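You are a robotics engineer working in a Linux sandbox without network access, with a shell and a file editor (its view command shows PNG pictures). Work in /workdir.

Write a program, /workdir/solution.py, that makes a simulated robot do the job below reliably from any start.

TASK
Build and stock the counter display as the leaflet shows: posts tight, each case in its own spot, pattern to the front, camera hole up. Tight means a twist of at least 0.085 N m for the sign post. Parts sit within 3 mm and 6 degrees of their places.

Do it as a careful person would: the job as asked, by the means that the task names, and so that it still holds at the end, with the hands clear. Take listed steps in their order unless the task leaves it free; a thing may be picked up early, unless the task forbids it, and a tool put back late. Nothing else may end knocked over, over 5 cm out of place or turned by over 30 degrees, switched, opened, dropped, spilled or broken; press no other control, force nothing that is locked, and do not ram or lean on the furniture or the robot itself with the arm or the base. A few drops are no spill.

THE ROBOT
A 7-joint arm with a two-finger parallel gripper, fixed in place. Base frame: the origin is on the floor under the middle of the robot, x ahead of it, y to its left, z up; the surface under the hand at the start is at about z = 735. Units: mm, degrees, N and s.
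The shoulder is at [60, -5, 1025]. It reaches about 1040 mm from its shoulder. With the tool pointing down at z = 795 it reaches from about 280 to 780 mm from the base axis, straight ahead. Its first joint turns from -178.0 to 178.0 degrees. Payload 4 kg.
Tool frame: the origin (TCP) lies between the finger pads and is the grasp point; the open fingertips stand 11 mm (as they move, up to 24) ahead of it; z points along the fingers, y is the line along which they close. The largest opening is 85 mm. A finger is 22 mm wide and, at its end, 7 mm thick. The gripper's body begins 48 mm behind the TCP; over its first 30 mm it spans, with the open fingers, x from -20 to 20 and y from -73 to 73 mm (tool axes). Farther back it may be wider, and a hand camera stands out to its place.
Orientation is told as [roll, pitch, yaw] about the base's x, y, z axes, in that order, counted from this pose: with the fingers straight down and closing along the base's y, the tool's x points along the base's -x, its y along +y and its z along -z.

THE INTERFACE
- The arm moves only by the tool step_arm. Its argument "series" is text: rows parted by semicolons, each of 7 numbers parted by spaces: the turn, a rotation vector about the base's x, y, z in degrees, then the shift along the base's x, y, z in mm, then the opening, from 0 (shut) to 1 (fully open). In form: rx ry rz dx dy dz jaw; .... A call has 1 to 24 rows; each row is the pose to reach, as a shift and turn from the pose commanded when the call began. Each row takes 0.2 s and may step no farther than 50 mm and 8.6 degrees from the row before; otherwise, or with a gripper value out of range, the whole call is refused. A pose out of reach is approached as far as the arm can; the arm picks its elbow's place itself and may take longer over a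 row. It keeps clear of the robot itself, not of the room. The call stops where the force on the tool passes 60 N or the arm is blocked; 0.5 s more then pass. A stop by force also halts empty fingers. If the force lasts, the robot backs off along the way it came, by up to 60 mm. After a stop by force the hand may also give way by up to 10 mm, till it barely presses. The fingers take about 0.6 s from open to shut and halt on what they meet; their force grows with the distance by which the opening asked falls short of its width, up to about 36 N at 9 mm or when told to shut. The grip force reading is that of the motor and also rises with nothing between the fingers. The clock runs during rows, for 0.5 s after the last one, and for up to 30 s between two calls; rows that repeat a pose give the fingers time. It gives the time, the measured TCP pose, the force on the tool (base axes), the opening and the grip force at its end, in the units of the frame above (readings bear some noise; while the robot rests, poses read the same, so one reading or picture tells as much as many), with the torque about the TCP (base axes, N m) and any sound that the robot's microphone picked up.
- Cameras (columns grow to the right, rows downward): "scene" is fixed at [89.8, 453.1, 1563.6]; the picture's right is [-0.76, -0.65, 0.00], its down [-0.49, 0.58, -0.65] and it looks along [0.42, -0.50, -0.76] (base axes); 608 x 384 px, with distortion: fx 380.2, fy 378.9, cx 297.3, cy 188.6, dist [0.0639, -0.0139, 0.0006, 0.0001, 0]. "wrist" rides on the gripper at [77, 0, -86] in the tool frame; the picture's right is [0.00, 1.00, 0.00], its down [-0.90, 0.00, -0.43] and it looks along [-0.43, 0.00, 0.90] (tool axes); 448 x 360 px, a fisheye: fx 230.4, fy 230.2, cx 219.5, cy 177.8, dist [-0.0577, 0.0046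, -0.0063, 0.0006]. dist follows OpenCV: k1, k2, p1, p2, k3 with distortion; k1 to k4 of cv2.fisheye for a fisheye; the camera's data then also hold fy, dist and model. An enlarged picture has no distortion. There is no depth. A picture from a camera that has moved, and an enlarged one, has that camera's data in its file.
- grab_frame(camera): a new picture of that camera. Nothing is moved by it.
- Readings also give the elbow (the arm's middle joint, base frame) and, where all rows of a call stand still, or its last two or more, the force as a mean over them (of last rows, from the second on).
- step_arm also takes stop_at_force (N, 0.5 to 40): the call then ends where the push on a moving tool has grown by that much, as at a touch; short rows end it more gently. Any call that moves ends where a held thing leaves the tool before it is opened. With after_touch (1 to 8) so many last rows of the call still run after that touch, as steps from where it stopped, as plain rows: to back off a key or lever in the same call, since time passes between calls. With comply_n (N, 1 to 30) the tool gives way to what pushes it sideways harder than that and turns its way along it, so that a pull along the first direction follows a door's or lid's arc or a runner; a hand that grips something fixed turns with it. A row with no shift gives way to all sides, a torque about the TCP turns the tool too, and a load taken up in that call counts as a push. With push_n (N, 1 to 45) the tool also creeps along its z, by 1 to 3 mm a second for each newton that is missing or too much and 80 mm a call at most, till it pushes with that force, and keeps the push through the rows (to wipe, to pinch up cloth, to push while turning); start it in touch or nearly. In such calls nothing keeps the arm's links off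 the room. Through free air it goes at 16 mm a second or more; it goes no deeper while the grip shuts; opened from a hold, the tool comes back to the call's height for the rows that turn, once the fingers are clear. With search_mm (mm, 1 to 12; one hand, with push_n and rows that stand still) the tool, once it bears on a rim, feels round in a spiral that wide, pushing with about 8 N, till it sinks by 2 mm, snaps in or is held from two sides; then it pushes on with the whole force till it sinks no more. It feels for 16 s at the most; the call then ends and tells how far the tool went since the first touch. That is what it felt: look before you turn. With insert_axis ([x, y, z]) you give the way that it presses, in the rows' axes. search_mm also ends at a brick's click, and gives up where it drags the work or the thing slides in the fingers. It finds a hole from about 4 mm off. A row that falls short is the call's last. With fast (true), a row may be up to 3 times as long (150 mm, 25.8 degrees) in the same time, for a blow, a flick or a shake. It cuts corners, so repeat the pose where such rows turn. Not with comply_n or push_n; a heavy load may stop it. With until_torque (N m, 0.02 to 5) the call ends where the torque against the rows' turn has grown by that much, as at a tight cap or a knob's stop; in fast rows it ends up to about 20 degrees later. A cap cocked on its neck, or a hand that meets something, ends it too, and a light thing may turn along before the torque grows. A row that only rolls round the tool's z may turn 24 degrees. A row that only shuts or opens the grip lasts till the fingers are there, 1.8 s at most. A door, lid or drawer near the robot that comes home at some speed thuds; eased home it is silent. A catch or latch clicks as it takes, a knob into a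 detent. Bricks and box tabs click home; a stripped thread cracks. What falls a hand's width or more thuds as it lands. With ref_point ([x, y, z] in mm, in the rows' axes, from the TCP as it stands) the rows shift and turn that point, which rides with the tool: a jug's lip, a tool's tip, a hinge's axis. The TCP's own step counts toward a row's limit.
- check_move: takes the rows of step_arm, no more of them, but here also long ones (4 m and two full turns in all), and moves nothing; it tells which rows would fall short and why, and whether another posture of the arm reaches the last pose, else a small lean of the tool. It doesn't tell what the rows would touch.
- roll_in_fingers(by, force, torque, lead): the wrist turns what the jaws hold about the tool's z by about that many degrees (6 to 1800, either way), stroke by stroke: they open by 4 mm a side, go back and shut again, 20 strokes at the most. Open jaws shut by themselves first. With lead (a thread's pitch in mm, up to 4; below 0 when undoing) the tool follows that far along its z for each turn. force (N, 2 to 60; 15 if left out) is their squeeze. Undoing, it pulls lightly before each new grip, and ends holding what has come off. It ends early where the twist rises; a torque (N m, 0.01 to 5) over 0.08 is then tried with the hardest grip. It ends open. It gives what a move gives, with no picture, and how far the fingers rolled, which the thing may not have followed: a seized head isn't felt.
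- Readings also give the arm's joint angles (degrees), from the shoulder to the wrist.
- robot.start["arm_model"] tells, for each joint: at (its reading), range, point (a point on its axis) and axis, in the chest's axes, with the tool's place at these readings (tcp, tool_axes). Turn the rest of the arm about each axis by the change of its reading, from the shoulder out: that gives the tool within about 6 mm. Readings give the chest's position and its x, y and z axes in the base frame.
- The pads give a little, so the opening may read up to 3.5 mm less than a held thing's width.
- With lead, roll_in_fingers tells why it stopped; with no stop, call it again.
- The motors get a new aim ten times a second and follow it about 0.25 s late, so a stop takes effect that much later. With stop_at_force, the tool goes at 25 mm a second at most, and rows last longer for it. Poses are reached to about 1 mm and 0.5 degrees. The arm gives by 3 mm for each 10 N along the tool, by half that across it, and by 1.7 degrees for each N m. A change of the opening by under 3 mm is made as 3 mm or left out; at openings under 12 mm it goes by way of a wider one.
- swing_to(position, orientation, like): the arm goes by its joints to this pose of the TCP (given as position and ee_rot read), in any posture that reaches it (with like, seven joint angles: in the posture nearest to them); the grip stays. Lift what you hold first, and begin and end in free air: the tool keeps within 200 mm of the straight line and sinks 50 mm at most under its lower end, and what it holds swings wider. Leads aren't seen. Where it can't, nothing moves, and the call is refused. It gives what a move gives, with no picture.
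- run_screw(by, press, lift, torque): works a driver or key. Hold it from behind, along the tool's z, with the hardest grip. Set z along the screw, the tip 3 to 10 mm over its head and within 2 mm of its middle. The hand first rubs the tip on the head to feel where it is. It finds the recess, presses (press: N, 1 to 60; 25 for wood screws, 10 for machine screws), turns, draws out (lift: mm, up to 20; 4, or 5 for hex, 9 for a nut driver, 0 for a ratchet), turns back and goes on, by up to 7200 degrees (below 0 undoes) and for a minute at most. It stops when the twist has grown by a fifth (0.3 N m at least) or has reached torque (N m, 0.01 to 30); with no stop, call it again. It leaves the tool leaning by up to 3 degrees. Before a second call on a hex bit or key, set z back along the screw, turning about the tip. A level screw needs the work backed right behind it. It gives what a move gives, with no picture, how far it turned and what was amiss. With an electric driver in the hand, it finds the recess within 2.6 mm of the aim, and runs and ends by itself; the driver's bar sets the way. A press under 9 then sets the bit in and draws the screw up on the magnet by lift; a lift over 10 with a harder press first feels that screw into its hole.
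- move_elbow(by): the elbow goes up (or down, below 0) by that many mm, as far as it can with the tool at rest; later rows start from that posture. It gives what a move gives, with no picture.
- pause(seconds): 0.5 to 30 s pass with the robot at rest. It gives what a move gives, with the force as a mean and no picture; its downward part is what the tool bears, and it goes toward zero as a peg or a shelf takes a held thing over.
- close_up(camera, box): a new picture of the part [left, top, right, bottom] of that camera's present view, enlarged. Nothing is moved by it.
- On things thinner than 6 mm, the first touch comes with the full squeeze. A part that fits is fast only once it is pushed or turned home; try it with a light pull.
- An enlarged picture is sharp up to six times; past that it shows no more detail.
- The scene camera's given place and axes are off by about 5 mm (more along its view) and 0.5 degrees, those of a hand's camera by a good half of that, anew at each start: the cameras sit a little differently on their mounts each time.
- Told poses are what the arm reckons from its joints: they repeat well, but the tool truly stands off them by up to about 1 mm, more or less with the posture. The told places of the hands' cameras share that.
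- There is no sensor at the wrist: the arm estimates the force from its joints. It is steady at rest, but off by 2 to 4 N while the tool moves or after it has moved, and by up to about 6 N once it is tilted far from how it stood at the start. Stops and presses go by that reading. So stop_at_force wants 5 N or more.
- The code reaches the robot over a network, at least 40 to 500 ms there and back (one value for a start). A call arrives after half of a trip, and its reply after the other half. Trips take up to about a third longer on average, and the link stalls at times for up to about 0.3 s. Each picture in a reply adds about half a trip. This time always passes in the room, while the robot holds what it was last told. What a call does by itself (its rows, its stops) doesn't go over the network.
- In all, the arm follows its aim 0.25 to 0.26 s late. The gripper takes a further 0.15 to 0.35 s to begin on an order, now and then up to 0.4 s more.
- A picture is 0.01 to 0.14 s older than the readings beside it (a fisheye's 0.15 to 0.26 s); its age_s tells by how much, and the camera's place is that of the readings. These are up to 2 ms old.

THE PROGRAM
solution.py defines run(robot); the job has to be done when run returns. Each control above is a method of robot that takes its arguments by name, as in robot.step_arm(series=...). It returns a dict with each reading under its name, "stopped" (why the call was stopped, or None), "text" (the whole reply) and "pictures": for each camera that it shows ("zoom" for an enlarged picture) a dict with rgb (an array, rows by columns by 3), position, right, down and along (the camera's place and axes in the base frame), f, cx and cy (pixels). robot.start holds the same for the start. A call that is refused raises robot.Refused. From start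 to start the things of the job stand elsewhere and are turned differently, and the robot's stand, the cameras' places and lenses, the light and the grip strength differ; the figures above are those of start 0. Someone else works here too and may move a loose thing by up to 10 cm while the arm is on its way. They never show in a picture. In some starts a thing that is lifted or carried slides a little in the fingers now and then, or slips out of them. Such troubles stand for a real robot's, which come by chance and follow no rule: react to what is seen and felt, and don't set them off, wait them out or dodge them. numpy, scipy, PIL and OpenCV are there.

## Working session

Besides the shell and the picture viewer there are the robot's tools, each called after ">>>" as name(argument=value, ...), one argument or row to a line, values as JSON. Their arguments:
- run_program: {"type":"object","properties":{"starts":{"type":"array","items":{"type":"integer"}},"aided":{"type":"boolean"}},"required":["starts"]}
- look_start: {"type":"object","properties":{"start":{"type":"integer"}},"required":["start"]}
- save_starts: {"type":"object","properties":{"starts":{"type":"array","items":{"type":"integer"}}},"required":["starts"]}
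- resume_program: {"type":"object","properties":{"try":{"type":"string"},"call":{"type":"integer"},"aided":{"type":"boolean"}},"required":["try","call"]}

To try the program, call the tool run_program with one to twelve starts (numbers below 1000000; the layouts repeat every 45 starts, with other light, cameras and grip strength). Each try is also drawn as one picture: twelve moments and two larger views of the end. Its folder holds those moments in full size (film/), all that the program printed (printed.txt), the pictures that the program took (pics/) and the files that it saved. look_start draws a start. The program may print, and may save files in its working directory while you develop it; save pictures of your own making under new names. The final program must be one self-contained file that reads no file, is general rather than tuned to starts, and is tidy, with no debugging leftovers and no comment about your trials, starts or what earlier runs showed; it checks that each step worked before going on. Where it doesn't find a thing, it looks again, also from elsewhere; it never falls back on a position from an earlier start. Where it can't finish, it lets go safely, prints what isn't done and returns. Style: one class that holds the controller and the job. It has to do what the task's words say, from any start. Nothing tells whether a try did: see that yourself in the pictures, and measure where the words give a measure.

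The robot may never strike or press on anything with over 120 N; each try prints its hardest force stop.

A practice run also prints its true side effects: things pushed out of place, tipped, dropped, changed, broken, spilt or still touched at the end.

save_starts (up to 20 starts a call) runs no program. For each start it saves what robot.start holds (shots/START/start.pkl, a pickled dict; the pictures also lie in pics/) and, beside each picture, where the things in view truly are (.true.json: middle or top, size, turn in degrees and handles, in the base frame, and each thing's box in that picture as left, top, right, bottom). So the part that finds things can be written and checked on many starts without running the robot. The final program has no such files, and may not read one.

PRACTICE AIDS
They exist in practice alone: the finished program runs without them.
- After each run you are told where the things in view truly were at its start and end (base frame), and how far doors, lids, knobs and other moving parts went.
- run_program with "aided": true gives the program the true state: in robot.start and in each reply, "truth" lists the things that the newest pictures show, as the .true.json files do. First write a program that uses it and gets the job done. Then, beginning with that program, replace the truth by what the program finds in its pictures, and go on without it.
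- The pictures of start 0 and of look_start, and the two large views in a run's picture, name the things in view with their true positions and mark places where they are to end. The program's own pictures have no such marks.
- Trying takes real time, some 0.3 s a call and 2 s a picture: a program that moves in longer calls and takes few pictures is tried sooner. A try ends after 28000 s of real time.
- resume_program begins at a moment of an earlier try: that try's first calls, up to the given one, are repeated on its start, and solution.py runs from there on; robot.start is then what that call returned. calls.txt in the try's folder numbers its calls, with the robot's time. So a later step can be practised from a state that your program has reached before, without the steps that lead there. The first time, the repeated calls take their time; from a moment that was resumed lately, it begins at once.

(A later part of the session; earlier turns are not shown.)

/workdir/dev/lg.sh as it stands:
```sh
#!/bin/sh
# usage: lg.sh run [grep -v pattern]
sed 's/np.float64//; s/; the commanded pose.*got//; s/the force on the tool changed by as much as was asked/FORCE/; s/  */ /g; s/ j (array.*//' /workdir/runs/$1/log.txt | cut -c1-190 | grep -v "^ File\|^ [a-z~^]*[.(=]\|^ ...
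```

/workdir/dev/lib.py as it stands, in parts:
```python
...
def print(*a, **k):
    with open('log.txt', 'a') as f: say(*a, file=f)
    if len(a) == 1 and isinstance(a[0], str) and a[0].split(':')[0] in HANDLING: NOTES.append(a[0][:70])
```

>>> run_program(
  starts=[49,56,46,57,58,60,62,90],
)

```text
start 49: the program ran to its end; ended at 1951 s after 868 calls; force stops 0; side effects: none; picture: runs/049_start49/film.png
truly, at the start (base frame, mm): display plinth middle [444.0, 317.0, 756.0], turned -33.0 degrees; white riser middle [566.0, -40.0, 774.0], turned 56.0 degrees; white riser middle [483.0, -26.0, 774.0], turned 63.0 degrees; display shelf middle [329.0, 194.0, 749.0], turned -45.0 degrees; header sign middle [697.0, 60.0, 782.0], turned 45.0 degrees; yellow price card middle [562.0, 88.0, 770.0], turned -45.0 degrees; red offer card middle [598.0, 124.0, 770.0], turned -45.0 degrees; purple case holder middle [148.0, 354.0, 754.0], turned -45.0 degrees; teal wave phone case middle [158.0, 553.0, 822.0], turned -45.0 degrees; purple case holder middle [184.0, 389.0, 754.0], turned -45.0 degrees; orange dotted phone case middle [51.0, 447.0, 822.0], turned -45.0 degrees; purple case holder middle [219.0, 424.0, 754.0], turned -45.0 degrees; yellow star phone case middle [193.0, 589.0, 822.0], turned -45.0 degrees; purple case holder middle [255.0, 460.0, 754.0], turned -45.0 degrees; white heart phone case middle [87.0, 483.0, 822.0], turned -45.0 degrees; purple case holder middle [290.0, 495.0, 754.0], turned -45.0 degrees
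truly, at the end (base frame, mm): display plinth middle [445.0, 318.0, 756.0], turned -32.0 degrees; white riser middle [586.0, 261.0, 792.0], turned -32.0 degrees; display shelf middle [460.0, 342.0, 827.0], turned 148.0 degrees; header sign middle [483.0, 379.0, 1019.0], turned 148.0 degrees; yellow price card middle [345.0, 301.0, 772.0], turned -33.0 degrees; red offer card middle [470.0, 220.0, 772.0], turned -33.0 degrees; purple case holder middle [345.0, 346.0, 772.0], turned -32.0 degrees; teal wave phone case middle [376.0, 395.0, 912.0], turned -33.0 degrees; purple case holder middle [544.0, 288.0, 842.0], turned -33.0 degrees; orange dotted phone case middle [460.0, 341.0, 912.0], turned -32.0 degrees; purple case holder middle [460.0, 342.0, 842.0], turned 148.0 degrees; yellow star phone case middle [545.0, 288.0, 912.0], turned -32.0 degrees; purple case holder middle [429.0, 293.0, 772.0], turned 147.0 degrees; white heart phone case middle [345.0, 346.0, 842.0], turned -32.0 degrees; purple case holder middle [513.0, 239.0, 772.0], turned -33.0 degrees; blue flower phone case middle [428.0, 292.0, 842.0], turned -33.0 degrees
0 post [42] LEFT post: the part slipped out
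0 post [62] found [89. 45. 16.] up [ 0.99  0.   -0.13]
0 post [68] cost 239 parks
2 riser [189] slid [ 0.4  1.2 -8.6  0.2  0.  -0.1]
5 holder [300] slid [ -8.   -1.2 -11.3   1.3  16.2   0.2]
12 case [552] caught 11 [553] search>-0ok
18 card [775] slid [-0.3  1.1 -5.  -0.4 -0.  -0. ]
not done: [] calls 868

start 56: the program ran to its end; ended at 1999 s after 946 calls; force stops 0; side effects: none; picture: runs/049_start56/film.png
truly, at the start (base frame, mm): display plinth middle [425.0, 5.0, 756.0], turned -90.0 degrees; white riser middle [238.0, -205.0, 774.0], turned -155.0 degrees; white riser middle [267.0, -271.0, 774.0], turned -67.0 degrees; display shelf middle [270.0, 5.0, 749.0], turned -90.0 degrees; header sign middle [435.0, -350.0, 782.0], turned 0.0 degrees; yellow price card middle [360.0, -235.0, 770.0], turned -90.0 degrees; red offer card middle [410.0, -235.0, 770.0], turned -90.0 degrees; purple case holder middle [255.0, 245.0, 754.0], turned -90.0 degrees; teal wave phone case middle [403.0, 380.0, 822.0], turned -90.0 degrees; purple case holder middle [305.0, 245.0, 754.0], turned -90.0 degrees; orange dotted phone case middle [253.0, 380.0, 822.0], turned -90.0 degrees; purple case holder middle [355.0, 245.0, 754.0], turned -90.0 degrees; yellow star phone case middle [453.0, 380.0, 822.0], turned -90.0 degrees; purple case holder middle [405.0, 245.0, 754.0], turned -90.0 degrees; white heart phone case middle [303.0, 380.0, 822.0], turned -90.0 degrees; purple case holder middle [497.0, 272.0, 754.0], turned 157.0 degrees
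truly, at the end (base frame, mm): display plinth middle [426.0, 6.0, 756.0], turned -90.0 degrees; white riser middle [453.0, 156.0, 792.0], turned 90.0 degrees; display shelf middle [453.0, 7.0, 827.0], turned 90.0 degrees; header sign middle [497.0, 6.0, 1019.0], turned 90.0 degrees; yellow price card middle [357.0, 81.0, 772.0], turned -89.0 degrees; red offer card middle [357.0, -70.0, 772.0], turned -90.0 degrees; purple case holder middle [396.0, -94.0, 772.0], turned 90.0 degrees; teal wave phone case middle [452.0, 107.0, 912.0], turned -89.0 degrees; purple case holder middle [396.0, 6.0, 772.0], turned 90.0 degrees; orange dotted phone case middle [453.0, 7.0, 912.0], turned -89.0 degrees; purple case holder middle [395.0, 106.0, 772.0], turned 90.0 degrees; yellow star phone case middle [454.0, -93.0, 912.0], turned -90.0 degrees; purple case holder middle [454.0, -94.0, 842.0], turned -90.0 degrees; white heart phone case middle [395.0, 106.0, 842.0], turned -90.0 degrees; purple case holder middle [453.0, 7.0, 842.0], turned -89.0 degrees; blue flower phone case middle [395.0, 6.0, 842.0], turned -90.0 degrees
4 shelf [264] caught 3 [286] caught 6 [287] LEFT shelf: the part slipped out
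4 shelf [296] found [ 0. 27. 59.] up [-0.  0.  1.]
12 case [572] caught 16 [573] search>0ok
13 case [609] caught 9 [610] search>-4ok
14 case [659] caught 15 [660] search>-1ok
not done: [] calls 946

start 46: the program ran to its end; ended at 2148 s after 895 calls; force stops 0; side effects: none; picture: runs/049_start46/film.png
truly, at the start (base frame, mm): display plinth middle [371.0, 379.0, 756.0], turned -45.0 degrees; white riser middle [510.0, 52.0, 774.0], turned -52.0 degrees; white riser middle [397.0, 69.0, 774.0], turned 0.0 degrees; display shelf middle [260.0, 270.0, 749.0], turned -45.0 degrees; header sign middle [627.0, 133.0, 782.0], turned 45.0 degrees; yellow price card middle [493.0, 162.0, 770.0], turned -45.0 degrees; red offer card middle [529.0, 197.0, 770.0], turned -45.0 degrees; purple case holder middle [90.0, 425.0, 754.0], turned 125.0 degrees; teal wave phone case middle [92.0, 630.0, 822.0], turned -45.0 degrees; purple case holder middle [117.0, 465.0, 754.0], turned -45.0 degrees; orange dotted phone case middle [-15.0, 525.0, 822.0], turned -45.0 degrees; purple case holder middle [153.0, 501.0, 754.0], turned -45.0 degrees; yellow star phone case middle [128.0, 665.0, 822.0], turned -45.0 degrees; purple case holder middle [188.0, 536.0, 754.0], turned -45.0 degrees; white heart phone case middle [21.0, 560.0, 822.0], turned -45.0 degrees; purple case holder middle [224.0, 571.0, 754.0], turned -45.0 degrees
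truly, at the end (base frame, mm): display plinth middle [372.0, 379.0, 756.0], turned -45.0 degrees; white riser middle [497.0, 293.0, 792.0], turned -45.0 degrees; white riser middle [286.0, 506.0, 792.0], turned 135.0 degrees; display shelf middle [392.0, 400.0, 827.0], turned 135.0 degrees; header sign middle [422.0, 430.0, 1019.0], turned 134.0 degrees; yellow price card middle [272.0, 386.0, 772.0], turned -45.0 degrees; red offer card middle [377.0, 279.0, 772.0], turned -45.0 degrees; purple case holder middle [351.0, 358.0, 772.0], turned 135.0 degrees; teal wave phone case middle [321.0, 471.0, 912.0], turned -45.0 degrees; purple case holder middle [421.0, 287.0, 772.0], turned -45.0 degrees; orange dotted phone case middle [391.0, 400.0, 912.0], turned -45.0 degrees; purple case holder middle [392.0, 400.0, 842.0], turned 135.0 degrees; yellow star phone case middle [462.0, 328.0, 912.0], turned -46.0 degrees; purple case holder middle [462.0, 328.0, 842.0], turned -46.0 degrees; white heart phone case middle [280.0, 429.0, 842.0], turned -45.0 degrees; purple case holder middle [280.0, 429.0, 772.0], turned 135.0 degrees
1 post [75] slid [ -1.2  -0.1 -30.9  -0.3  -0.1  -0. ] [85] caught 10
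2 riser [124] LEFT riser: the part slipped out
2 riser [133] found [ 151. -134.   18.] up [-0.98 -0.08 -0.19]
12 case case: the part was not seen from close by
12 case [509] found [-378.  -22.  -11.] up [-0.    0.03  1.  ]
12 case case: the part was not seen from close by
12 case [543] found [-377.  -21.  -11.] up [-0.    0.03  1.  ]
12 case [592] caught 14 [593] search>-1ok
not done: [] calls 895

start 57: the program ran to its end; ended at 1931 s after 839 calls; force stops 0; side effects: none; picture: runs/049_start57/film.png
truly, at the start (base frame, mm): display plinth middle [332.0, 410.0, 756.0], turned -45.0 degrees; white riser middle [268.0, 172.0, 774.0], turned -150.0 degrees; white riser middle [451.0, 35.0, 774.0], turned 73.0 degrees; display shelf middle [223.0, 301.0, 749.0], turned -45.0 degrees; header sign middle [590.0, 166.0, 782.0], turned 45.0 degrees; yellow price card middle [456.0, 194.0, 770.0], turned -45.0 degrees; red offer card middle [491.0, 230.0, 770.0], turned -45.0 degrees; purple case holder middle [42.0, 460.0, 754.0], turned -45.0 degrees; teal wave phone case middle [51.0, 660.0, 822.0], turned -45.0 degrees; purple case holder middle [78.0, 495.0, 754.0], turned -45.0 degrees; orange dotted phone case middle [-55.0, 553.0, 822.0], turned -45.0 degrees; purple case holder middle [113.0, 530.0, 754.0], turned -45.0 degrees; yellow star phone case middle [87.0, 695.0, 822.0], turned -45.0 degrees; purple case holder middle [148.0, 566.0, 754.0], turned -45.0 degrees; white heart phone case middle [-19.0, 589.0, 822.0], turned -45.0 degrees; purple case holder middle [192.0, 644.0, 754.0], turned -171.0 degrees
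truly, at the end (base frame, mm): display plinth middle [347.0, 422.0, 756.0], turned -43.0 degrees; white riser middle [257.0, 546.0, 792.0], turned -43.0 degrees; display shelf middle [366.0, 443.0, 827.0], turned 137.0 degrees; header sign middle [396.0, 475.0, 1019.0], turned 137.0 degrees; yellow price card middle [246.0, 424.0, 772.0], turned -43.0 degrees; red offer card middle [354.0, 322.0, 772.0], turned -43.0 degrees; purple case holder middle [254.0, 469.0, 772.0], turned -43.0 degrees; teal wave phone case middle [293.0, 512.0, 912.0], turned -43.0 degrees; purple case holder middle [439.0, 374.0, 842.0], turned -44.0 degrees; orange dotted phone case middle [367.0, 442.0, 912.0], turned -44.0 degrees; purple case holder middle [399.0, 332.0, 772.0], turned 136.0 degrees; yellow star phone case middle [439.0, 373.0, 912.0], turned -44.0 degrees; purple case holder middle [326.0, 401.0, 772.0], turned -43.0 degrees; white heart phone case middle [253.0, 469.0, 842.0], turned -43.0 degrees; purple case holder middle [294.0, 512.0, 842.0], turned -43.0 degrees; blue flower phone case middle [326.0, 401.0, 842.0], turned -43.0 degrees
0 post post: the plinth was not seen
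0 post [77] found [-85.  70.   2.] up [ 0. -0.  1.]
1 post [107] caught 12
16 case [656] caught 4 [657] search>-1ok
not done: [] calls 839

start 58: the program ran to its end; ended at 2066 s after 804 calls; force stops 0; side effects: none; picture: runs/049_start58/film.png
truly, at the start (base frame, mm): display plinth middle [475.0, -95.0, 756.0], turned -90.0 degrees; white riser middle [280.0, -332.0, 774.0], turned -3.0 degrees; white riser middle [340.0, -478.0, 774.0], turned -24.0 degrees; display shelf middle [320.0, -95.0, 749.0], turned -90.0 degrees; header sign middle [485.0, -450.0, 782.0], turned 0.0 degrees; yellow price card middle [410.0, -335.0, 770.0], turned -90.0 degrees; red offer card middle [460.0, -335.0, 770.0], turned -90.0 degrees; purple case holder middle [305.0, 145.0, 754.0], turned -90.0 degrees; teal wave phone case middle [453.0, 280.0, 822.0], turned -90.0 degrees; purple case holder middle [355.0, 145.0, 754.0], turned -90.0 degrees; orange dotted phone case middle [303.0, 280.0, 822.0], turned -90.0 degrees; purple case holder middle [405.0, 145.0, 754.0], turned -90.0 degrees; yellow star phone case middle [503.0, 280.0, 822.0], turned -90.0 degrees; purple case holder middle [455.0, 145.0, 754.0], turned -90.0 degrees; white heart phone case middle [353.0, 280.0, 822.0], turned -90.0 degrees; purple case holder middle [634.0, -61.0, 748.0], turned -112.0 degrees
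truly, at the end (base frame, mm): display plinth middle [477.0, -95.0, 756.0], turned -90.0 degrees; white riser middle [504.0, 55.0, 792.0], turned -90.0 degrees; white riser middle [506.0, -245.0, 792.0], turned -90.0 degrees; display shelf middle [505.0, -96.0, 827.0], turned 90.0 degrees; header sign middle [548.0, -94.0, 1019.0], turned 90.0 degrees; yellow price card middle [408.0, -21.0, 772.0], turned -89.0 degrees; red offer card middle [409.0, -170.0, 772.0], turned -90.0 degrees; purple case holder middle [447.0, -195.0, 772.0], turned 90.0 degrees; teal wave phone case middle [504.0, 4.0, 912.0], turned -89.0 degrees; purple case holder middle [447.0, -95.0, 772.0], turned 91.0 degrees; orange dotted phone case middle [505.0, -95.0, 912.0], turned -89.0 degrees; purple case holder middle [446.0, 5.0, 772.0], turned 90.0 degrees; yellow star phone case middle [506.0, -196.0, 912.0], turned -90.0 degrees; purple case holder middle [506.0, -196.0, 842.0], turned -90.0 degrees; white heart phone case middle [447.0, 5.0, 842.0], turned -90.0 degrees; purple case holder middle [505.0, 4.0, 842.0], turned -89.0 degrees
5 holder holder: the fingers did not close on the part
12 case [503] caught 10 [504] search>-1ok
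13 case [537] caught 11 [538] search>-4ok
14 case [587] caught 14 [588] search>-2ok
not done: [] calls 804

start 60: the program ran to its end; ended at 2651 s after 1111 calls; force stops 0; side effects: none; picture: runs/049_start60/film.png
truly, at the start (base frame, mm): display plinth middle [425.0, -145.0, 756.0], turned -90.0 degrees; white riser middle [295.0, -385.0, 774.0], turned -176.0 degrees; white riser middle [279.0, -513.0, 774.0], turned 135.0 degrees; display shelf middle [294.0, -152.0, 749.0], turned -92.0 degrees; header sign middle [435.0, -500.0, 782.0], turned 0.0 degrees; yellow price card middle [360.0, -385.0, 770.0], turned -90.0 degrees; red offer card middle [410.0, -385.0, 770.0], turned -90.0 degrees; purple case holder middle [255.0, 95.0, 754.0], turned -90.0 degrees; teal wave phone case middle [403.0, 230.0, 822.0], turned -90.0 degrees; purple case holder middle [305.0, 95.0, 754.0], turned -90.0 degrees; orange dotted phone case middle [253.0, 230.0, 822.0], turned -90.0 degrees; purple case holder middle [355.0, 95.0, 754.0], turned -90.0 degrees; yellow star phone case middle [453.0, 230.0, 822.0], turned -90.0 degrees; purple case holder middle [405.0, 95.0, 754.0], turned -90.0 degrees; white heart phone case middle [303.0, 230.0, 822.0], turned -90.0 degrees; purple case holder middle [505.0, 112.0, 754.0], turned -161.0 degrees
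truly, at the end (base frame, mm): display plinth middle [427.0, -144.0, 756.0], turned -89.0 degrees; white riser middle [453.0, 6.0, 792.0], turned 91.0 degrees; white riser middle [457.0, -294.0, 792.0], turned -89.0 degrees; display shelf middle [455.0, -144.0, 827.0], turned 91.0 degrees; header sign middle [499.0, -143.0, 1019.0], turned 91.0 degrees; yellow price card middle [357.0, -71.0, 772.0], turned -89.0 degrees; red offer card middle [374.0, -220.0, 775.0], turned -89.0 degrees; purple case holder middle [398.0, -245.0, 772.0], turned 90.0 degrees; teal wave phone case middle [453.0, -45.0, 912.0], turned -89.0 degrees; purple case holder middle [397.0, -145.0, 772.0], turned 91.0 degrees; orange dotted phone case middle [454.0, -145.0, 912.0], turned -89.0 degrees; purple case holder middle [396.0, -45.0, 772.0], turned -89.0 degrees; yellow star phone case middle [456.0, -245.0, 912.0], turned -90.0 degrees; purple case holder middle [456.0, -245.0, 842.0], turned -90.0 degrees; white heart phone case middle [396.0, -45.0, 842.0], turned -89.0 degrees; purple case holder middle [455.0, -145.0, 842.0], turned -89.0 degrees
1 post [87] caught 12
7 holder [317] LEFT holder: the part slipped out
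7 holder [325] found [-49. -44.  14.] up [-0.01 -1.    0.  ]
7 holder holder: the part could not be taken
7 holder [445] cost 273 parks [465] caught 15 [475] cost 167 parks [491] caught 14
11 sign [653] slid [ 0.   0.2 -4.2 -0.   0.  -0.2]
12 case [694] caught 15 [695] search>-1ok
14 case [773] caught 7 [774] search>-0ok case: the part does not sit right
14 case [794] found [92. 28. 85.] up [-0.22  0.01  0.98]
14 case [866] caught 13 [867] search>-2ok
not done: [] calls 1111

start 62: the program ran to its end; ended at 1718 s after 778 calls; force stops 0; side effects: none; picture: runs/049_start62/film.png
truly, at the start (base frame, mm): display plinth middle [475.0, -95.0, 756.0], turned -90.0 degrees; white riser middle [272.0, -364.0, 774.0], turned -174.0 degrees; white riser middle [351.0, -363.0, 774.0], turned 164.0 degrees; display shelf middle [327.0, -124.0, 749.0], turned -97.0 degrees; header sign middle [485.0, -450.0, 782.0], turned 0.0 degrees; yellow price card middle [410.0, -335.0, 770.0], turned -90.0 degrees; red offer card middle [460.0, -335.0, 770.0], turned -90.0 degrees; purple case holder middle [305.0, 145.0, 754.0], turned -90.0 degrees; teal wave phone case middle [453.0, 280.0, 822.0], turned -90.0 degrees; purple case holder middle [355.0, 145.0, 754.0], turned -90.0 degrees; orange dotted phone case middle [303.0, 280.0, 822.0], turned -90.0 degrees; purple case holder middle [405.0, 145.0, 754.0], turned -90.0 degrees; yellow star phone case middle [503.0, 280.0, 822.0], turned -90.0 degrees; purple case holder middle [455.0, 145.0, 754.0], turned -90.0 degrees; white heart phone case middle [353.0, 280.0, 822.0], turned -90.0 degrees; purple case holder middle [682.0, 103.0, 748.0], turned 14.0 degrees
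truly, at the end (base frame, mm): display plinth middle [478.0, -94.0, 756.0], turned -89.0 degrees; white riser middle [507.0, -244.0, 792.0], turned 91.0 degrees; white riser middle [504.0, 56.0, 792.0], turned -89.0 degrees; display shelf middle [505.0, -94.0, 827.0], turned 91.0 degrees; header sign middle [549.0, -94.0, 1019.0], turned 91.0 degrees; yellow price card middle [409.0, -21.0, 772.0], turned -89.0 degrees; red offer card middle [410.0, -170.0, 772.0], turned -90.0 degrees; purple case holder middle [448.0, -94.0, 772.0], turned -89.0 degrees; teal wave phone case middle [504.0, 5.0, 912.0], turned -88.0 degrees; purple case holder middle [446.0, 5.0, 772.0], turned 91.0 degrees; orange dotted phone case middle [505.0, -94.0, 912.0], turned -89.0 degrees; purple case holder middle [507.0, -194.0, 842.0], turned -89.0 degrees; yellow star phone case middle [507.0, -193.0, 912.0], turned -89.0 degrees; purple case holder middle [505.0, -94.0, 842.0], turned -89.0 degrees; white heart phone case middle [446.0, 5.0, 842.0], turned -89.0 degrees; purple case holder middle [504.0, 5.0, 842.0], turned 92.0 degrees
12 case [474] caught 15 [475] search>-1ok
16 case [623] caught 4 [624] search>0ok
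19 card [745] swing [23.4, -101.0, 95.9, -158.3] [745] swing [23.4, -101.0, 95.9, -158.3] [745] swing [23.4, -101.0, 95.9, -158.3]
not done: [] calls 776

start 90: the program ran to its end; ended at 1812 s after 832 calls; force stops 0; side effects: none; picture: runs/049_start90/film.png
truly, at the start (base frame, mm): display plinth middle [475.0, -95.0, 756.0], turned -90.0 degrees; white riser middle [285.0, -403.0, 774.0], turned -168.0 degrees; white riser middle [270.0, -295.0, 774.0], turned -40.0 degrees; display shelf middle [320.0, -95.0, 749.0], turned -90.0 degrees; header sign middle [485.0, -450.0, 782.0], turned 0.0 degrees; yellow price card middle [410.0, -335.0, 770.0], turned -90.0 degrees; red offer card middle [460.0, -335.0, 770.0], turned -90.0 degrees; purple case holder middle [305.0, 145.0, 754.0], turned -90.0 degrees; teal wave phone case middle [453.0, 280.0, 822.0], turned -90.0 degrees; purple case holder middle [355.0, 145.0, 754.0], turned -90.0 degrees; orange dotted phone case middle [303.0, 280.0, 822.0], turned -90.0 degrees; purple case holder middle [405.0, 145.0, 754.0], turned -90.0 degrees; yellow star phone case middle [503.0, 280.0, 822.0], turned -90.0 degrees; purple case holder middle [466.0, 127.0, 754.0], turned 95.0 degrees; white heart phone case middle [353.0, 280.0, 822.0], turned -90.0 degrees; purple case holder middle [707.0, -73.0, 748.0], turned 80.0 degrees
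truly, at the end (base frame, mm): display plinth middle [477.0, -95.0, 756.0], turned -90.0 degrees; white riser middle [506.0, -244.0, 792.0], turned 90.0 degrees; white riser middle [504.0, 56.0, 792.0], turned 90.0 degrees; display shelf middle [505.0, -94.0, 827.0], turned 90.0 degrees; header sign middle [549.0, -94.0, 1019.0], turned 90.0 degrees; yellow price card middle [408.0, -21.0, 772.0], turned -89.0 degrees; red offer card middle [409.0, -170.0, 772.0], turned -90.0 degrees; purple case holder middle [447.0, -195.0, 772.0], turned -90.0 degrees; teal wave phone case middle [505.0, 7.0, 912.0], turned -90.0 degrees; purple case holder middle [447.0, -95.0, 772.0], turned 90.0 degrees; orange dotted phone case middle [505.0, -93.0, 912.0], turned -90.0 degrees; purple case holder middle [446.0, 5.0, 772.0], turned -90.0 degrees; yellow star phone case middle [506.0, -194.0, 912.0], turned -90.0 degrees; purple case holder middle [504.0, 6.0, 842.0], turned -90.0 degrees; white heart phone case middle [446.0, 5.0, 842.0], turned -90.0 degrees; purple case holder middle [505.0, -94.0, 842.0], turned 90.0 degrees
8 holder holder: the fingers did not close on the part
13 case [545] caught 7 [546] search>-5ok
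not done: [] calls 832
```

```bash
cd /workdir/dev; cat tmp47.txt; ./lg.sh 049_start60 | sed -n '/=== step 19 card red install/,$p' | cut -c1-190 | head -70
```

```text
=== step 19 card red install
 [1036] fit#533 tray 0.99 d=[-0.19 -0.64 -0.38 -0.01 -0. -0.05] -> [ 435.2 -439.23 755.62 -0.02 0.01 -89.91]
 [1037] fit#534 card 0.98 d=[-0.3 0.32 0.05 -0.61 0.01 0.03] -> [ 410.42 -383.97 745.67 -0.49 0.5 -89.88]
 take card red hold [ 0. -5.59 51.49 17. -0. 90. ] cost 5.3 tool [ 405.4 -383.98 797.22 0.04 -16.37 0.12]
 sank, left -0.0 F [0.4, 1.6, -0.1]
 taken width 60.0 force [-1.2, 2.3, -0.7] [-38.4, 38.7, 27.3, 102.0, -47.5, 44.0, -85.5]
 [1049] fit#535 card 0.99 d=[-0.68 0.14 -0.01 0.21 -0.01 -0.44] -> [ 360.9 -220.5 778.06 0.04 -0.25 -88.78]
 [1050] fit#536 plinth 0.77 d=[-0.44 -0.41 0.11 -0. 0. -0.01] -> [ 426.83 -143.52 757.89 0. 0.01 -89.16]
 [1050] fit#537 slot 1.00 d=[-0.09 0.22 0. -0. -0. 0.05] -> [ 360.15 -219.41 757.89 0. 0.01 -89.12]
 lined up card end [0. 0. 1.5 0. 0. 0. ] grip [ 0.17 -6.74 51.26 17.12 0.21 89.59] [-33.7, 24.1, 18.4, 132.1, -58.3, 24.8, -75.5]
 [1052] fit#538 card 0.99 d=[-0.08 0.06 -0.1 0.01 -0.01 -0.14] -> [ 360.35 -218.89 762.08 0.08 -0.22 -88.72]
 [1053] fit#539 plinth 0.82 d=[ 0.01 0.01 0.2 -0.01 0. -0. ] -> [ 426.84 -143.53 757.99 -0. 0. -89.17]
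 [1053] fit#540 slot 0.96 d=[-0.23 0.05 0. -0. -0. 0.04] -> [ 360.2 -219.18 757.99 -0. 0. -89.07]
 sank, left 1.9 F [0.1, 2.3, 5.6]
 let go at [ 74.91 -68.06 -6.64 0. -0.09 0.15] F [0.1, 2.3, 5.6]
 [1062] fit#541 plinth 0.75 d=[-0.01 -0.19 0.28 0. -0. 0.02] -> [ 426.65 -143.51 758.07 0. -0. -89.14]
 [1063] fit#542 card 0.58 d=[-0.05 0.34 0.06 -4.36 -0. 0.22] -> [ 360.39 -219.14 748.12 -3.44 3.39 -88.79]
 [1063] fit#543 card 0.53 d=[ 0.17 2.09 9.84 -4.6 -0.01 0.21] -> [ 362.14 -219.33 757.91 -3.64 3.56 -88.79]
 [1066] fit#544 card 0.62 d=[-0.48 0.26 0.14 -3.6 -0. -0.06] -> [ 360.29 -218.71 748.21 -2.84 2.79 -89.08]
 [1066] fit#545 card 0.61 d=[-0.65 0.76 0.86 -3.03 -0.01 -0.02] -> [ 360.8 -218.53 748.93 -2.4 2.34 -89.05]
 inspected card [-0.48 0.26 0.14 -3.6 -0. -0.06] on plinth [ 74.19 -67.47 -9.86 -3.6 -0. 0.03]
=== step 19 card red check
 [1068] fit#546 plinth 0.93 d=[-0.04 0.45 0.21 -0. 0. -0.02] -> [ 427.11 -143.46 757.99 0. 0. -89.16]
 [1069] fit#547 card 0.64 d=[-0.1 -0.15 0. -0.33 0. 0.02] -> [ 360.57 -218.54 748.15 -3.1 3.05 -89.07]
 [1069] fit#548 card 0.70 d=[-0.98 0.02 -0.33 -0.08 -0.01 0. ] -> [ 360.71 -217.66 747.81 -2.91 2.85 -89.09]
 inspected card [-1.46 0.26 -0.19 -3.67 -0.01 -0.06] on plinth [ 73.22 -67.48 -10.19 -3.67 -0.01 0.03]
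=== step 18 card yellow check
 [1071] fit#549 plinth 0.95 d=[-0.01 0.11 0.03 -0. 0. 0.04] -> [ 427.21 -143.45 757.82 0. 0. -89.12]
 [1072] fit#550 card 0.98 d=[ 0.85 -0.91 -0.03 0.86 0. 0.07] -> [357.43 -70.41 747.7 1.92 -1.89 -89.07]
 inspected card [ 0.95 -0.91 -0.12 2.43 0. 0.07] on plinth [-74.1 -68.65 -10.12 2.43 0. 0.04]
=== step 17 case green check
 [1074] fit#551 plinth 0.82 d=[-0.51 0.1 -0.06 0. -0. 0.02] -> [ 427.31 -142.94 757.72 -0. -0. -89.1 ]
 [1075] fit#552 case 0.72 d=[ 1.43 -0.7 0.01 -0.04 0.01 -0.18] -> [ 398.57 -243.56 765.95 0.22 -0.21 -89.79]
 [1075] fit#553 case 0.86 d=[ 1.42 -3.08 -0.13 -0.97 0.01 -0.22] -> [ 396.19 -243.58 765.8 -0.52 0.52 -89.82]
 inspected case [ 0.1 -2.34 0.08 -0.66 0.01 -0.39] on plinth [100.14 -32.7 8.08 -0.66 0.01 -0.73]
=== step 16 case blue check
 [1077] fit#554 plinth 0.81 d=[-0.14 0.39 0.24 0. 0. -0.08] -> [ 427.7 -142.79 758.02 0. 0. -89.18]
 [1078] fit#555 case 0.73 d=[ 1.65 -1.8 0.08 0.29 0.01 0.3 ] -> [ 395.11 -144.02 766.26 -0.27 0.28 -89.01]
 [1078] fit#556 case 0.83 d=[ 1.76 -2.23 0.94 0.06 0.02 0.32] -> [ 394.68 -144.14 767.13 -0.45 0.46 -89. ]
 inspected case [ 1. -2.28 1.1 -0.58 0.01 0.31] on plinth [ 0.87 -33.03 9.1 -0.58 0.01 0.18]
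 [1091] fit#557 plinth 0.99 d=[ 1.02 -1.49 -0.04 -0. -0. -0.06] -> [ 426.22 -143.84 757.75 -0. 0. -89.24]
 [1092] fit#558 case 0.86 d=[-0.76 0.82 0.12 -1.68 -0.01 0.16] -> [ 395.49 -143.37 765.88 -0.55 0.52 -89.21]
 inspected case [-0.76 0.02 0.13 -0.68 -0.01 0.16] on plinth [ -0.88 -30.73 8.13 -0.68 -0.01 0.02]
=== step 15 case white check
 [1094] fit#559 plinth 0.97 d=[ 0.51 0.72 -0.19 0. 0. 0.09] -> [ 426.95 -144.33 757.59 0. 0. -89.14]
 [1095] fit#560 case 0.73 d=[-0.55 -0.56 0. 0.16 -0. 0.01] -> [395.46 -44. 767.65 -0.03 0.03 -88.92]
 [1095] fit#561 case 0.80 d=[-0.57 -0.7 -0.07 0.11 -0. -0.05] -> [395.32 -43.98 767.58 -0.07 0.07 -88.97]
 inspected case [-0.71 -0.14 1.99 -0.09 -0. 0.16] on plinth [-100.81 -30.12 9.99 -0.09 -0. 0.17]
=== step 14 case yellow check
 [1098] fit#562 plinth 0.78 d=[-0.54 -1.76 -0.16 -0. -0. -0.01] -> [ 425.18 -143.82 757.63 -0. -0. -89.15]
 [1099] fit#563 case 0.65 d=[ 0.34 1.02 -0.06 -0.49 0. -0.06] -> [ 454.94 -244.58 835.59 -0.38 0.38 -89.7 ]
 [1099] fit#564 case 0.62 d=[ 0.37 1.11 -1.35 -0.53 0. -0.01] -> [ 455.03 -244.61 834.3 -0.41 0.41 -89.65]
 inspected case [-0.06 0.46 -0.04 -0.48 0. -0.55] on plinth [101.19 28.27 77.96 -0.48 0. -0.55]
=== step 13 case orange check
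 [1101] fit#565 plinth 0.80 d=[ 0.94 0.82 -0.21 -0. -0. 0.02] -> [ 426.01 -144.75 757.57 -0. -0. -89.13]
 [1102] fit#566 case 0.78 d=[-2.06 0.79 0.04 -0.27 -0.01 -0.09] -> [ 453.5 -144.34 835.6 -0.14 0.13 -88.68]
 [1102] fit#567 case 0.82 d=[-2.24 0.85 0.98 -0.2 -0.01 -0.23] -> [ 453.55 -144.16 836.54 -0.08 0.08 -88.81]
 inspected case [ 0.78 -0.31 0.02 -0.17 -0. 0.12] on plinth [ 0. 27.49 78.02 -0.17 -0. 0.46]
=== step 12 case teal check
 [1104] fit#568 plinth 0.88 d=[ 0.28 1.12 -0.16 -0. 0. -0.04] -> [ 427.14 -145.01 757.63 0. 0. -89.18]
 [1105] fit#569 case 0.73 d=[-2.02 0.01 0.01 -0.33 -0.01 0.02] -> [452.03 -44.93 835.63 -0.18 0.17 -88.94]
 [1105] fit#570 case 0.81 d=[-2.23 0.18 1.33 -0.22 -0.01 -0.02] -> [452.19 -44.72 836.94 -0.09 0.08 -88.98]
 inspected case [-1.03 -1.9 1.31 -0.11 -0. -0.09] on plinth [-99.93 26.49 79.31 -0.11 -0.01 0.2 ]
=== step 11 sign purple check
 [1107] fit#571 plinth 0.94 d=[ 0.24 -1.27 -0.21 0. 0. 0.12] -> [ 425.87 -145.27 757.57 0. 0. -89.06]
 [1108] fit#572 sign 0.82 d=[-1.8 1.84 0.07 -0.01 -0. -0.14] -> [ 498.32 -143.26 992.9 -0. 0.01 -88.92]
 [1108] fit#573 sign 0.90 d=[-2.27 1.45 1.31 -0.58 -0. -0.18] -> [ 497.92 -142.8 994.14 -0.46 0.45 -88.96]
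 inspected sign [-2.47 -0.5 1.56 -0.58 -0. 0.1 ] on plinth [ -1.29 72.08 236.56 -0.58 -0. 0.1 ]
The display is built and stocked.
```

View /workdir/runs/049_start60/film.png

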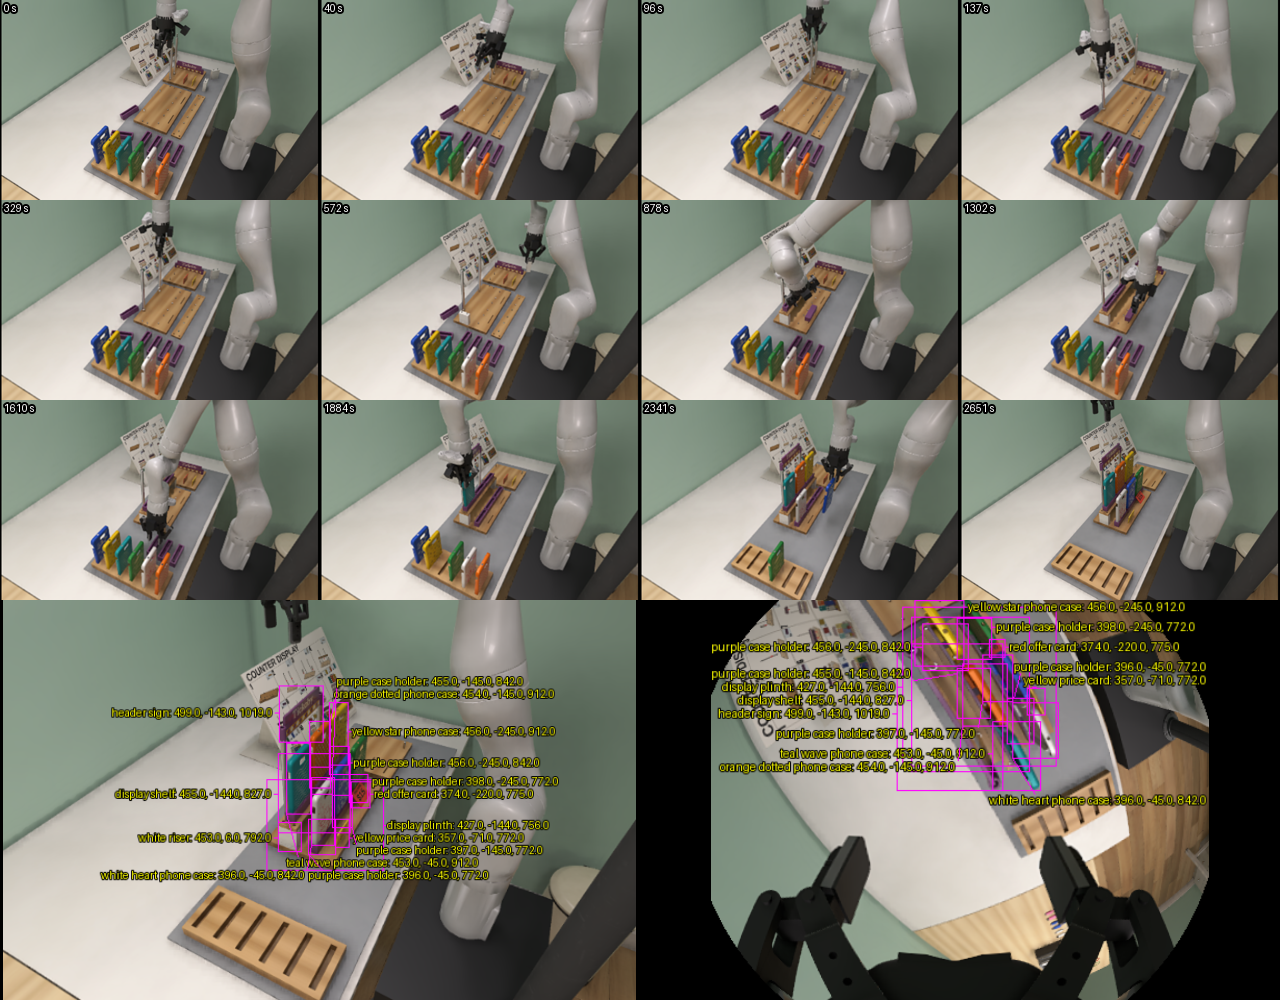

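```bash
cd /workdir/runs/049_start60; awk '$1>=1051 && $1<=1063' moves.txt | cut -c1-210; python -c "
import cv2,numpy as np,glob
fs=['1052_538_card0','1063_542_card0','1066_544_card0','1069_548_card0']
ims=[cv2.resize(cv2.imread(glob.glob('ov/'+f+'*')[0]),(560,560)) for f in fs]
cv2.imwrite('/workdir/tmp/m.png',np.vstack([np.hstack(ims[:2]),np.hstack(ims[2:])]))"; cat /workdir/dev/tmp47.txt; ps aux | grep t47 | head -2
```

```text
1051 step_arm 2562.2 [353.4, -219.2, 813.2] [0.3, -17.3, 0.7] [-0.7, 2.4, -0.6] 60.0 [-36.6, 26.5, 14.7, 133.1, -64.7, 22.1, -69.0] 0.137 0.185 -0.336 -0.586 1.013 -16.145 0.682 5
1052 close_up None None None None None None  1
1053 grab_frame None None None None None None  1
1054 step_arm 2563.9 [353.1, -219.1, 818.8] [0.4, -16.9, 0.1] [-0.5, 2.3, 0.4] 60.0 [-34.8, 25.6, 16.7, 132.7, -61.5, 23.1, -73.0] 0.088 0.202 -0.359 0.030 -0.329 6.438 0.682 3
1055 step_arm 2566.1 [354.7, -219.8, 812.7] [0.4, -17.0, 0.5] [-0.1, 0.3, -0.1] 60.0 [-35.9, 26.7, 15.3, 132.7, -63.8, 22.3, -70.5] 0.000 0.000 0.212 0.507 -0.433 -7.139 0.682 8
1056 step_arm 2568.4 [353.4, -219.8, 811.0] [0.4, -17.0, 0.4] [-1.7, 1.9, 0.4] 60.0 [-36.4, 26.9, 14.9, 132.9, -64.7, 22.0, -69.4] -0.000 -0.000 -0.188 -1.182 0.266 -1.051 0.682 8
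1057 step_arm 2571.0 [353.1, -219.7, 802.5] [0.3, -17.1, 0.4] [0.1, 2.3, 5.6] 60.0 [-38.4, 28.3, 12.5, 133.3, -68.9, 20.5, -64.9] 0.000 0.000 0.000 0.117 0.256 -10.351 0.682 10
1058 step_arm 2572.3 [353.0, -219.8, 800.4] [0.3, -17.1, 0.4] [-0.2, 1.8, 1.7] 66.8 [-38.8, 28.6, 12.0, 133.4, -69.8, 20.1, -63.9] 0.000 0.000 0.000 0.000 0.000 0.000 0.788 2
1059 step_arm 2574.9 [352.9, -219.3, 822.7] [0.3, -17.1, 0.4] [-0.2, 1.9, -1.3] 66.8 [-34.4, 25.0, 17.5, 132.6, -60.5, 23.8, -73.7] 0.000 -0.000 0.000 0.000 0.000 22.000 0.788 10
1060 step_arm 2576.7 [352.8, -219.4, 847.8] [0.3, -17.1, 0.5] [0.1, 1.1, 0.7] 66.8 [-29.9, 21.2, 22.8, 131.2, -51.6, 27.9, -82.9] 0.000 -0.000 0.000 0.000 0.000 25.000 0.788 6
1061 step_arm 2578.1 [352.8, -219.4, 847.8] [0.3, -17.1, 0.5] [0.1, 1.0, 0.7] 84.8 [-29.9, 21.2, 22.8, 131.2, -51.6, 27.9, -82.9] 0.000 0.000 0.000 0.000 0.000 0.000 1.000 2
1062 grab_frame None None None None None None  1
1063 close_up None None None None None None  1
agent    16365  0.0  0.0   4320  2700 ?        S    05:31   0:00 grep t47
```

View /workdir/tmp/m.png

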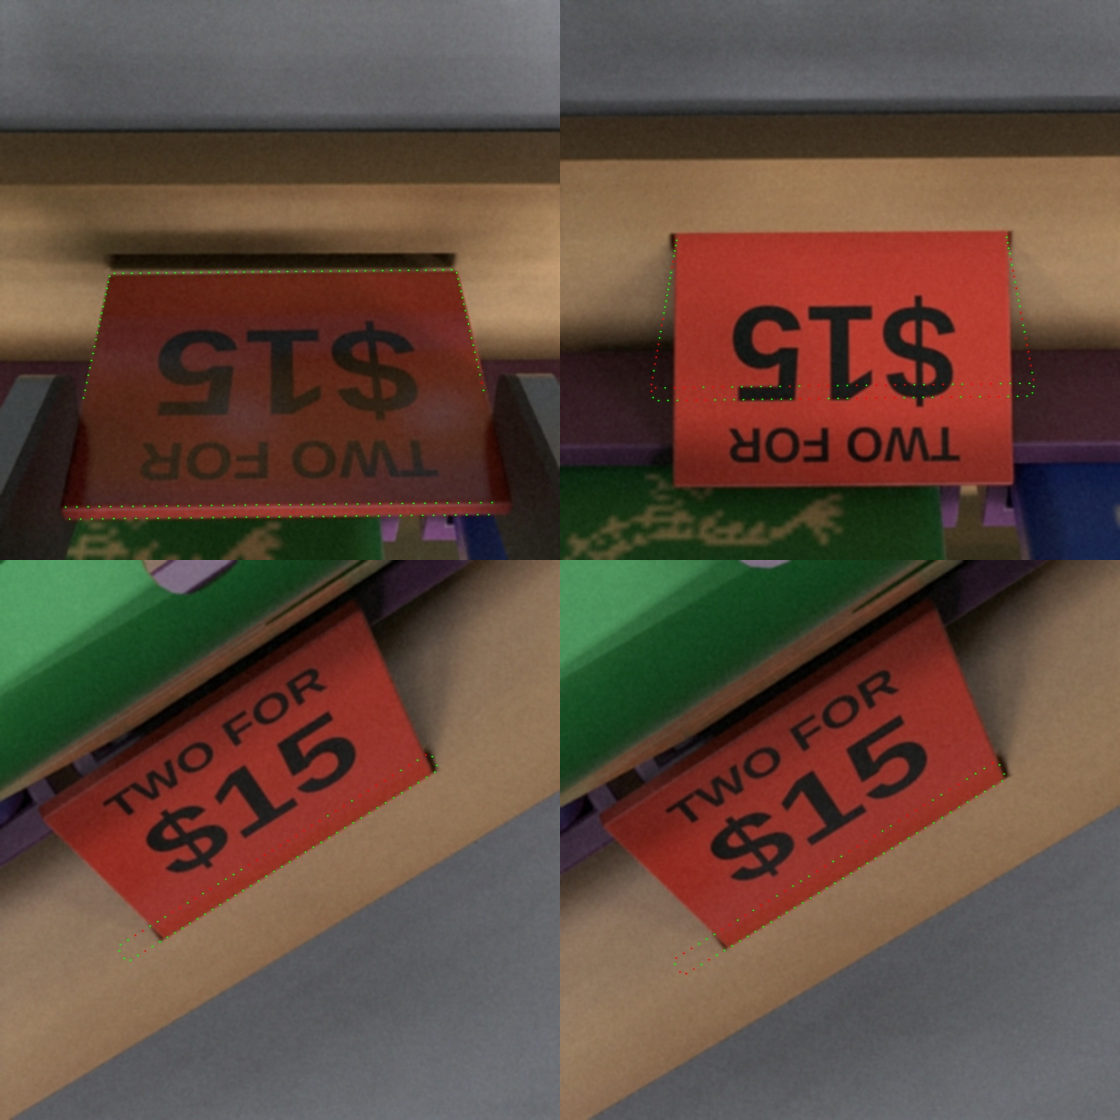

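```bash
cd /workdir/runs; python - <<'EOF'
import glob,re,numpy as np
rows=[];sh=[]
for f in sorted(glob.glob('0[34]*/log.txt')):
    t=open(f).read()
    for m in re.finditer(r'=== step 1[89] card \w+ (install|check)\n(.*?)(?====|\Z)',t,re.S):
        body=m.group(2)
        if m.group(1)=='install':
            after=body.split('lined up',1)[-1]
            s=re.findall(r'sank, left (\S+) F \[(.*?)\]',after)
            post=after.split('let go',1)[-1] if 'let go' in after else ''
            rows.append((f.split('/')[0],[(float(a),float(b.split(',')[2])) for a,b in s],re.findall(r'fit#\d+ card (\S+)',post)))
        else: sh.append((f.split('/')[0],re.findall(r'fit#\d+ card (\S+)',body)))
print(len(rows))
for r in rows:
    if not r[1] or len(r[1])>1 or r[1][0][0]>0.7 or r[1][0][1]>3.5 or not r[2] or float(r[2][0])<0.85: print(r)
print(np.sort([max(map(float,r[2][:2])) for r in rows if r[2]]).round(2)[:30])
print(np.sort([max(map(float,r[1][:2])) for r in sh if r[1]]).round(2)[:30],len(sh))
EOF
```

```text
136
('032_start0', [(-0.1, 1.0)], [])
('032_start0', [], [])
('032_start0', [], [])
('032_start0', [], [])
('032_start0', [], [])
('032_start0', [], [])
('032_start0', [(1.4, 0.8)], [])
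('032_start0', [(7.3, 1.0), (-0.2, 0.6)], ['1.00'])
('032_start13', [], [])
('032_start15', [(7.0, -0.3), (1.0, 0.7)], ['0.97'])
('032_start4', [(0.8, 0.1)], ['0.99'])
('033_start1', [(-0.7, 0.4)], [])
('033_start1', [], [])
('033_start1', [], [])
('033_start1', [], [])
('033_start1', [], [])
('033_start1', [], [])
('033_start1', [(16.1, 0.4), (7.5, 1.6), (7.5, 1.3), (17.0, 0.4), (17.1, 1.2), (7.4, 1.4), (7.4, 1.6), (17.3, 1.6), (17.1, 2.1)], [])
('033_start14', [(-0.9, 0.3)], [])
('033_start14', [(8.8, -0.2), (-0.4, 0.4)], ['1.00'])
('033_start6', [(0.8, 0.3)], ['0.97'])
('040_start47', [(-0.3, 4.4)], ['0.99'])
('040_start47', [(0.6, 4.0)], ['1.00'])
('040_start61', [(0.1, -0.8)], [])
('040_start61', [], [])
('040_start61', [], [])
('040_start61', [], [])
('040_start61', [], [])
('040_start61', [], [])
('040_start61', [(-0.3, -1.6)], [])
('040_start61', [(-0.1, -0.5)], [])
('040_start61', [], [])
('040_start61', [], [])
('040_start61', [], [])
('040_start61', [], [])
('040_start61', [], [])
('040_start61', [(1.7, 0.7)], [])
('040_start63', [(0.6, 1.0)], [])
('040_start63', [], [])
('040_start63', [], [])
('040_start63', [], [])
('040_start63', [], [])
('040_start63', [], [])
('040_start63', [], [])
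('045_start45', [(6.8, -1.6), (-0.6, -2.6)], ['0.99'])
('045_start46', [(-0.2, 1.1)], [])
('046_start56', [], [])
('046_start56', [], [])
('046_start56', [], [])
('046_start56', [], [])
('046_start56', [], [])
('046_start56', [], [])
('046_start56', [], [])
('046_start56', [], [])
('049_start60', [(1.9, 5.6)], ['0.58', '0.53', '0.62', '0.61'])
('049_start90', [(-0.4, 3.9)], ['0.99'])
[0.58 0.9  0.9  0.93 0.95 0.95 0.96 0.96 0.96 0.96 0.96 0.96 0.97 0.97
 0.97 0.97 0.97 0.97 0.97 0.97 0.97 0.97 0.97 0.97 0.97 0.97 0.97 0.97
 0.97 0.97]
[0.42 0.7  0.71 0.82 0.83 0.83 0.83 0.83 0.83 0.84 0.84 0.84 0.84 0.84
 0.84 0.84 0.84 0.84 0.84 0.85 0.85 0.85 0.85 0.85 0.85 0.85 0.85 0.85
 0.86 0.86] 219
```

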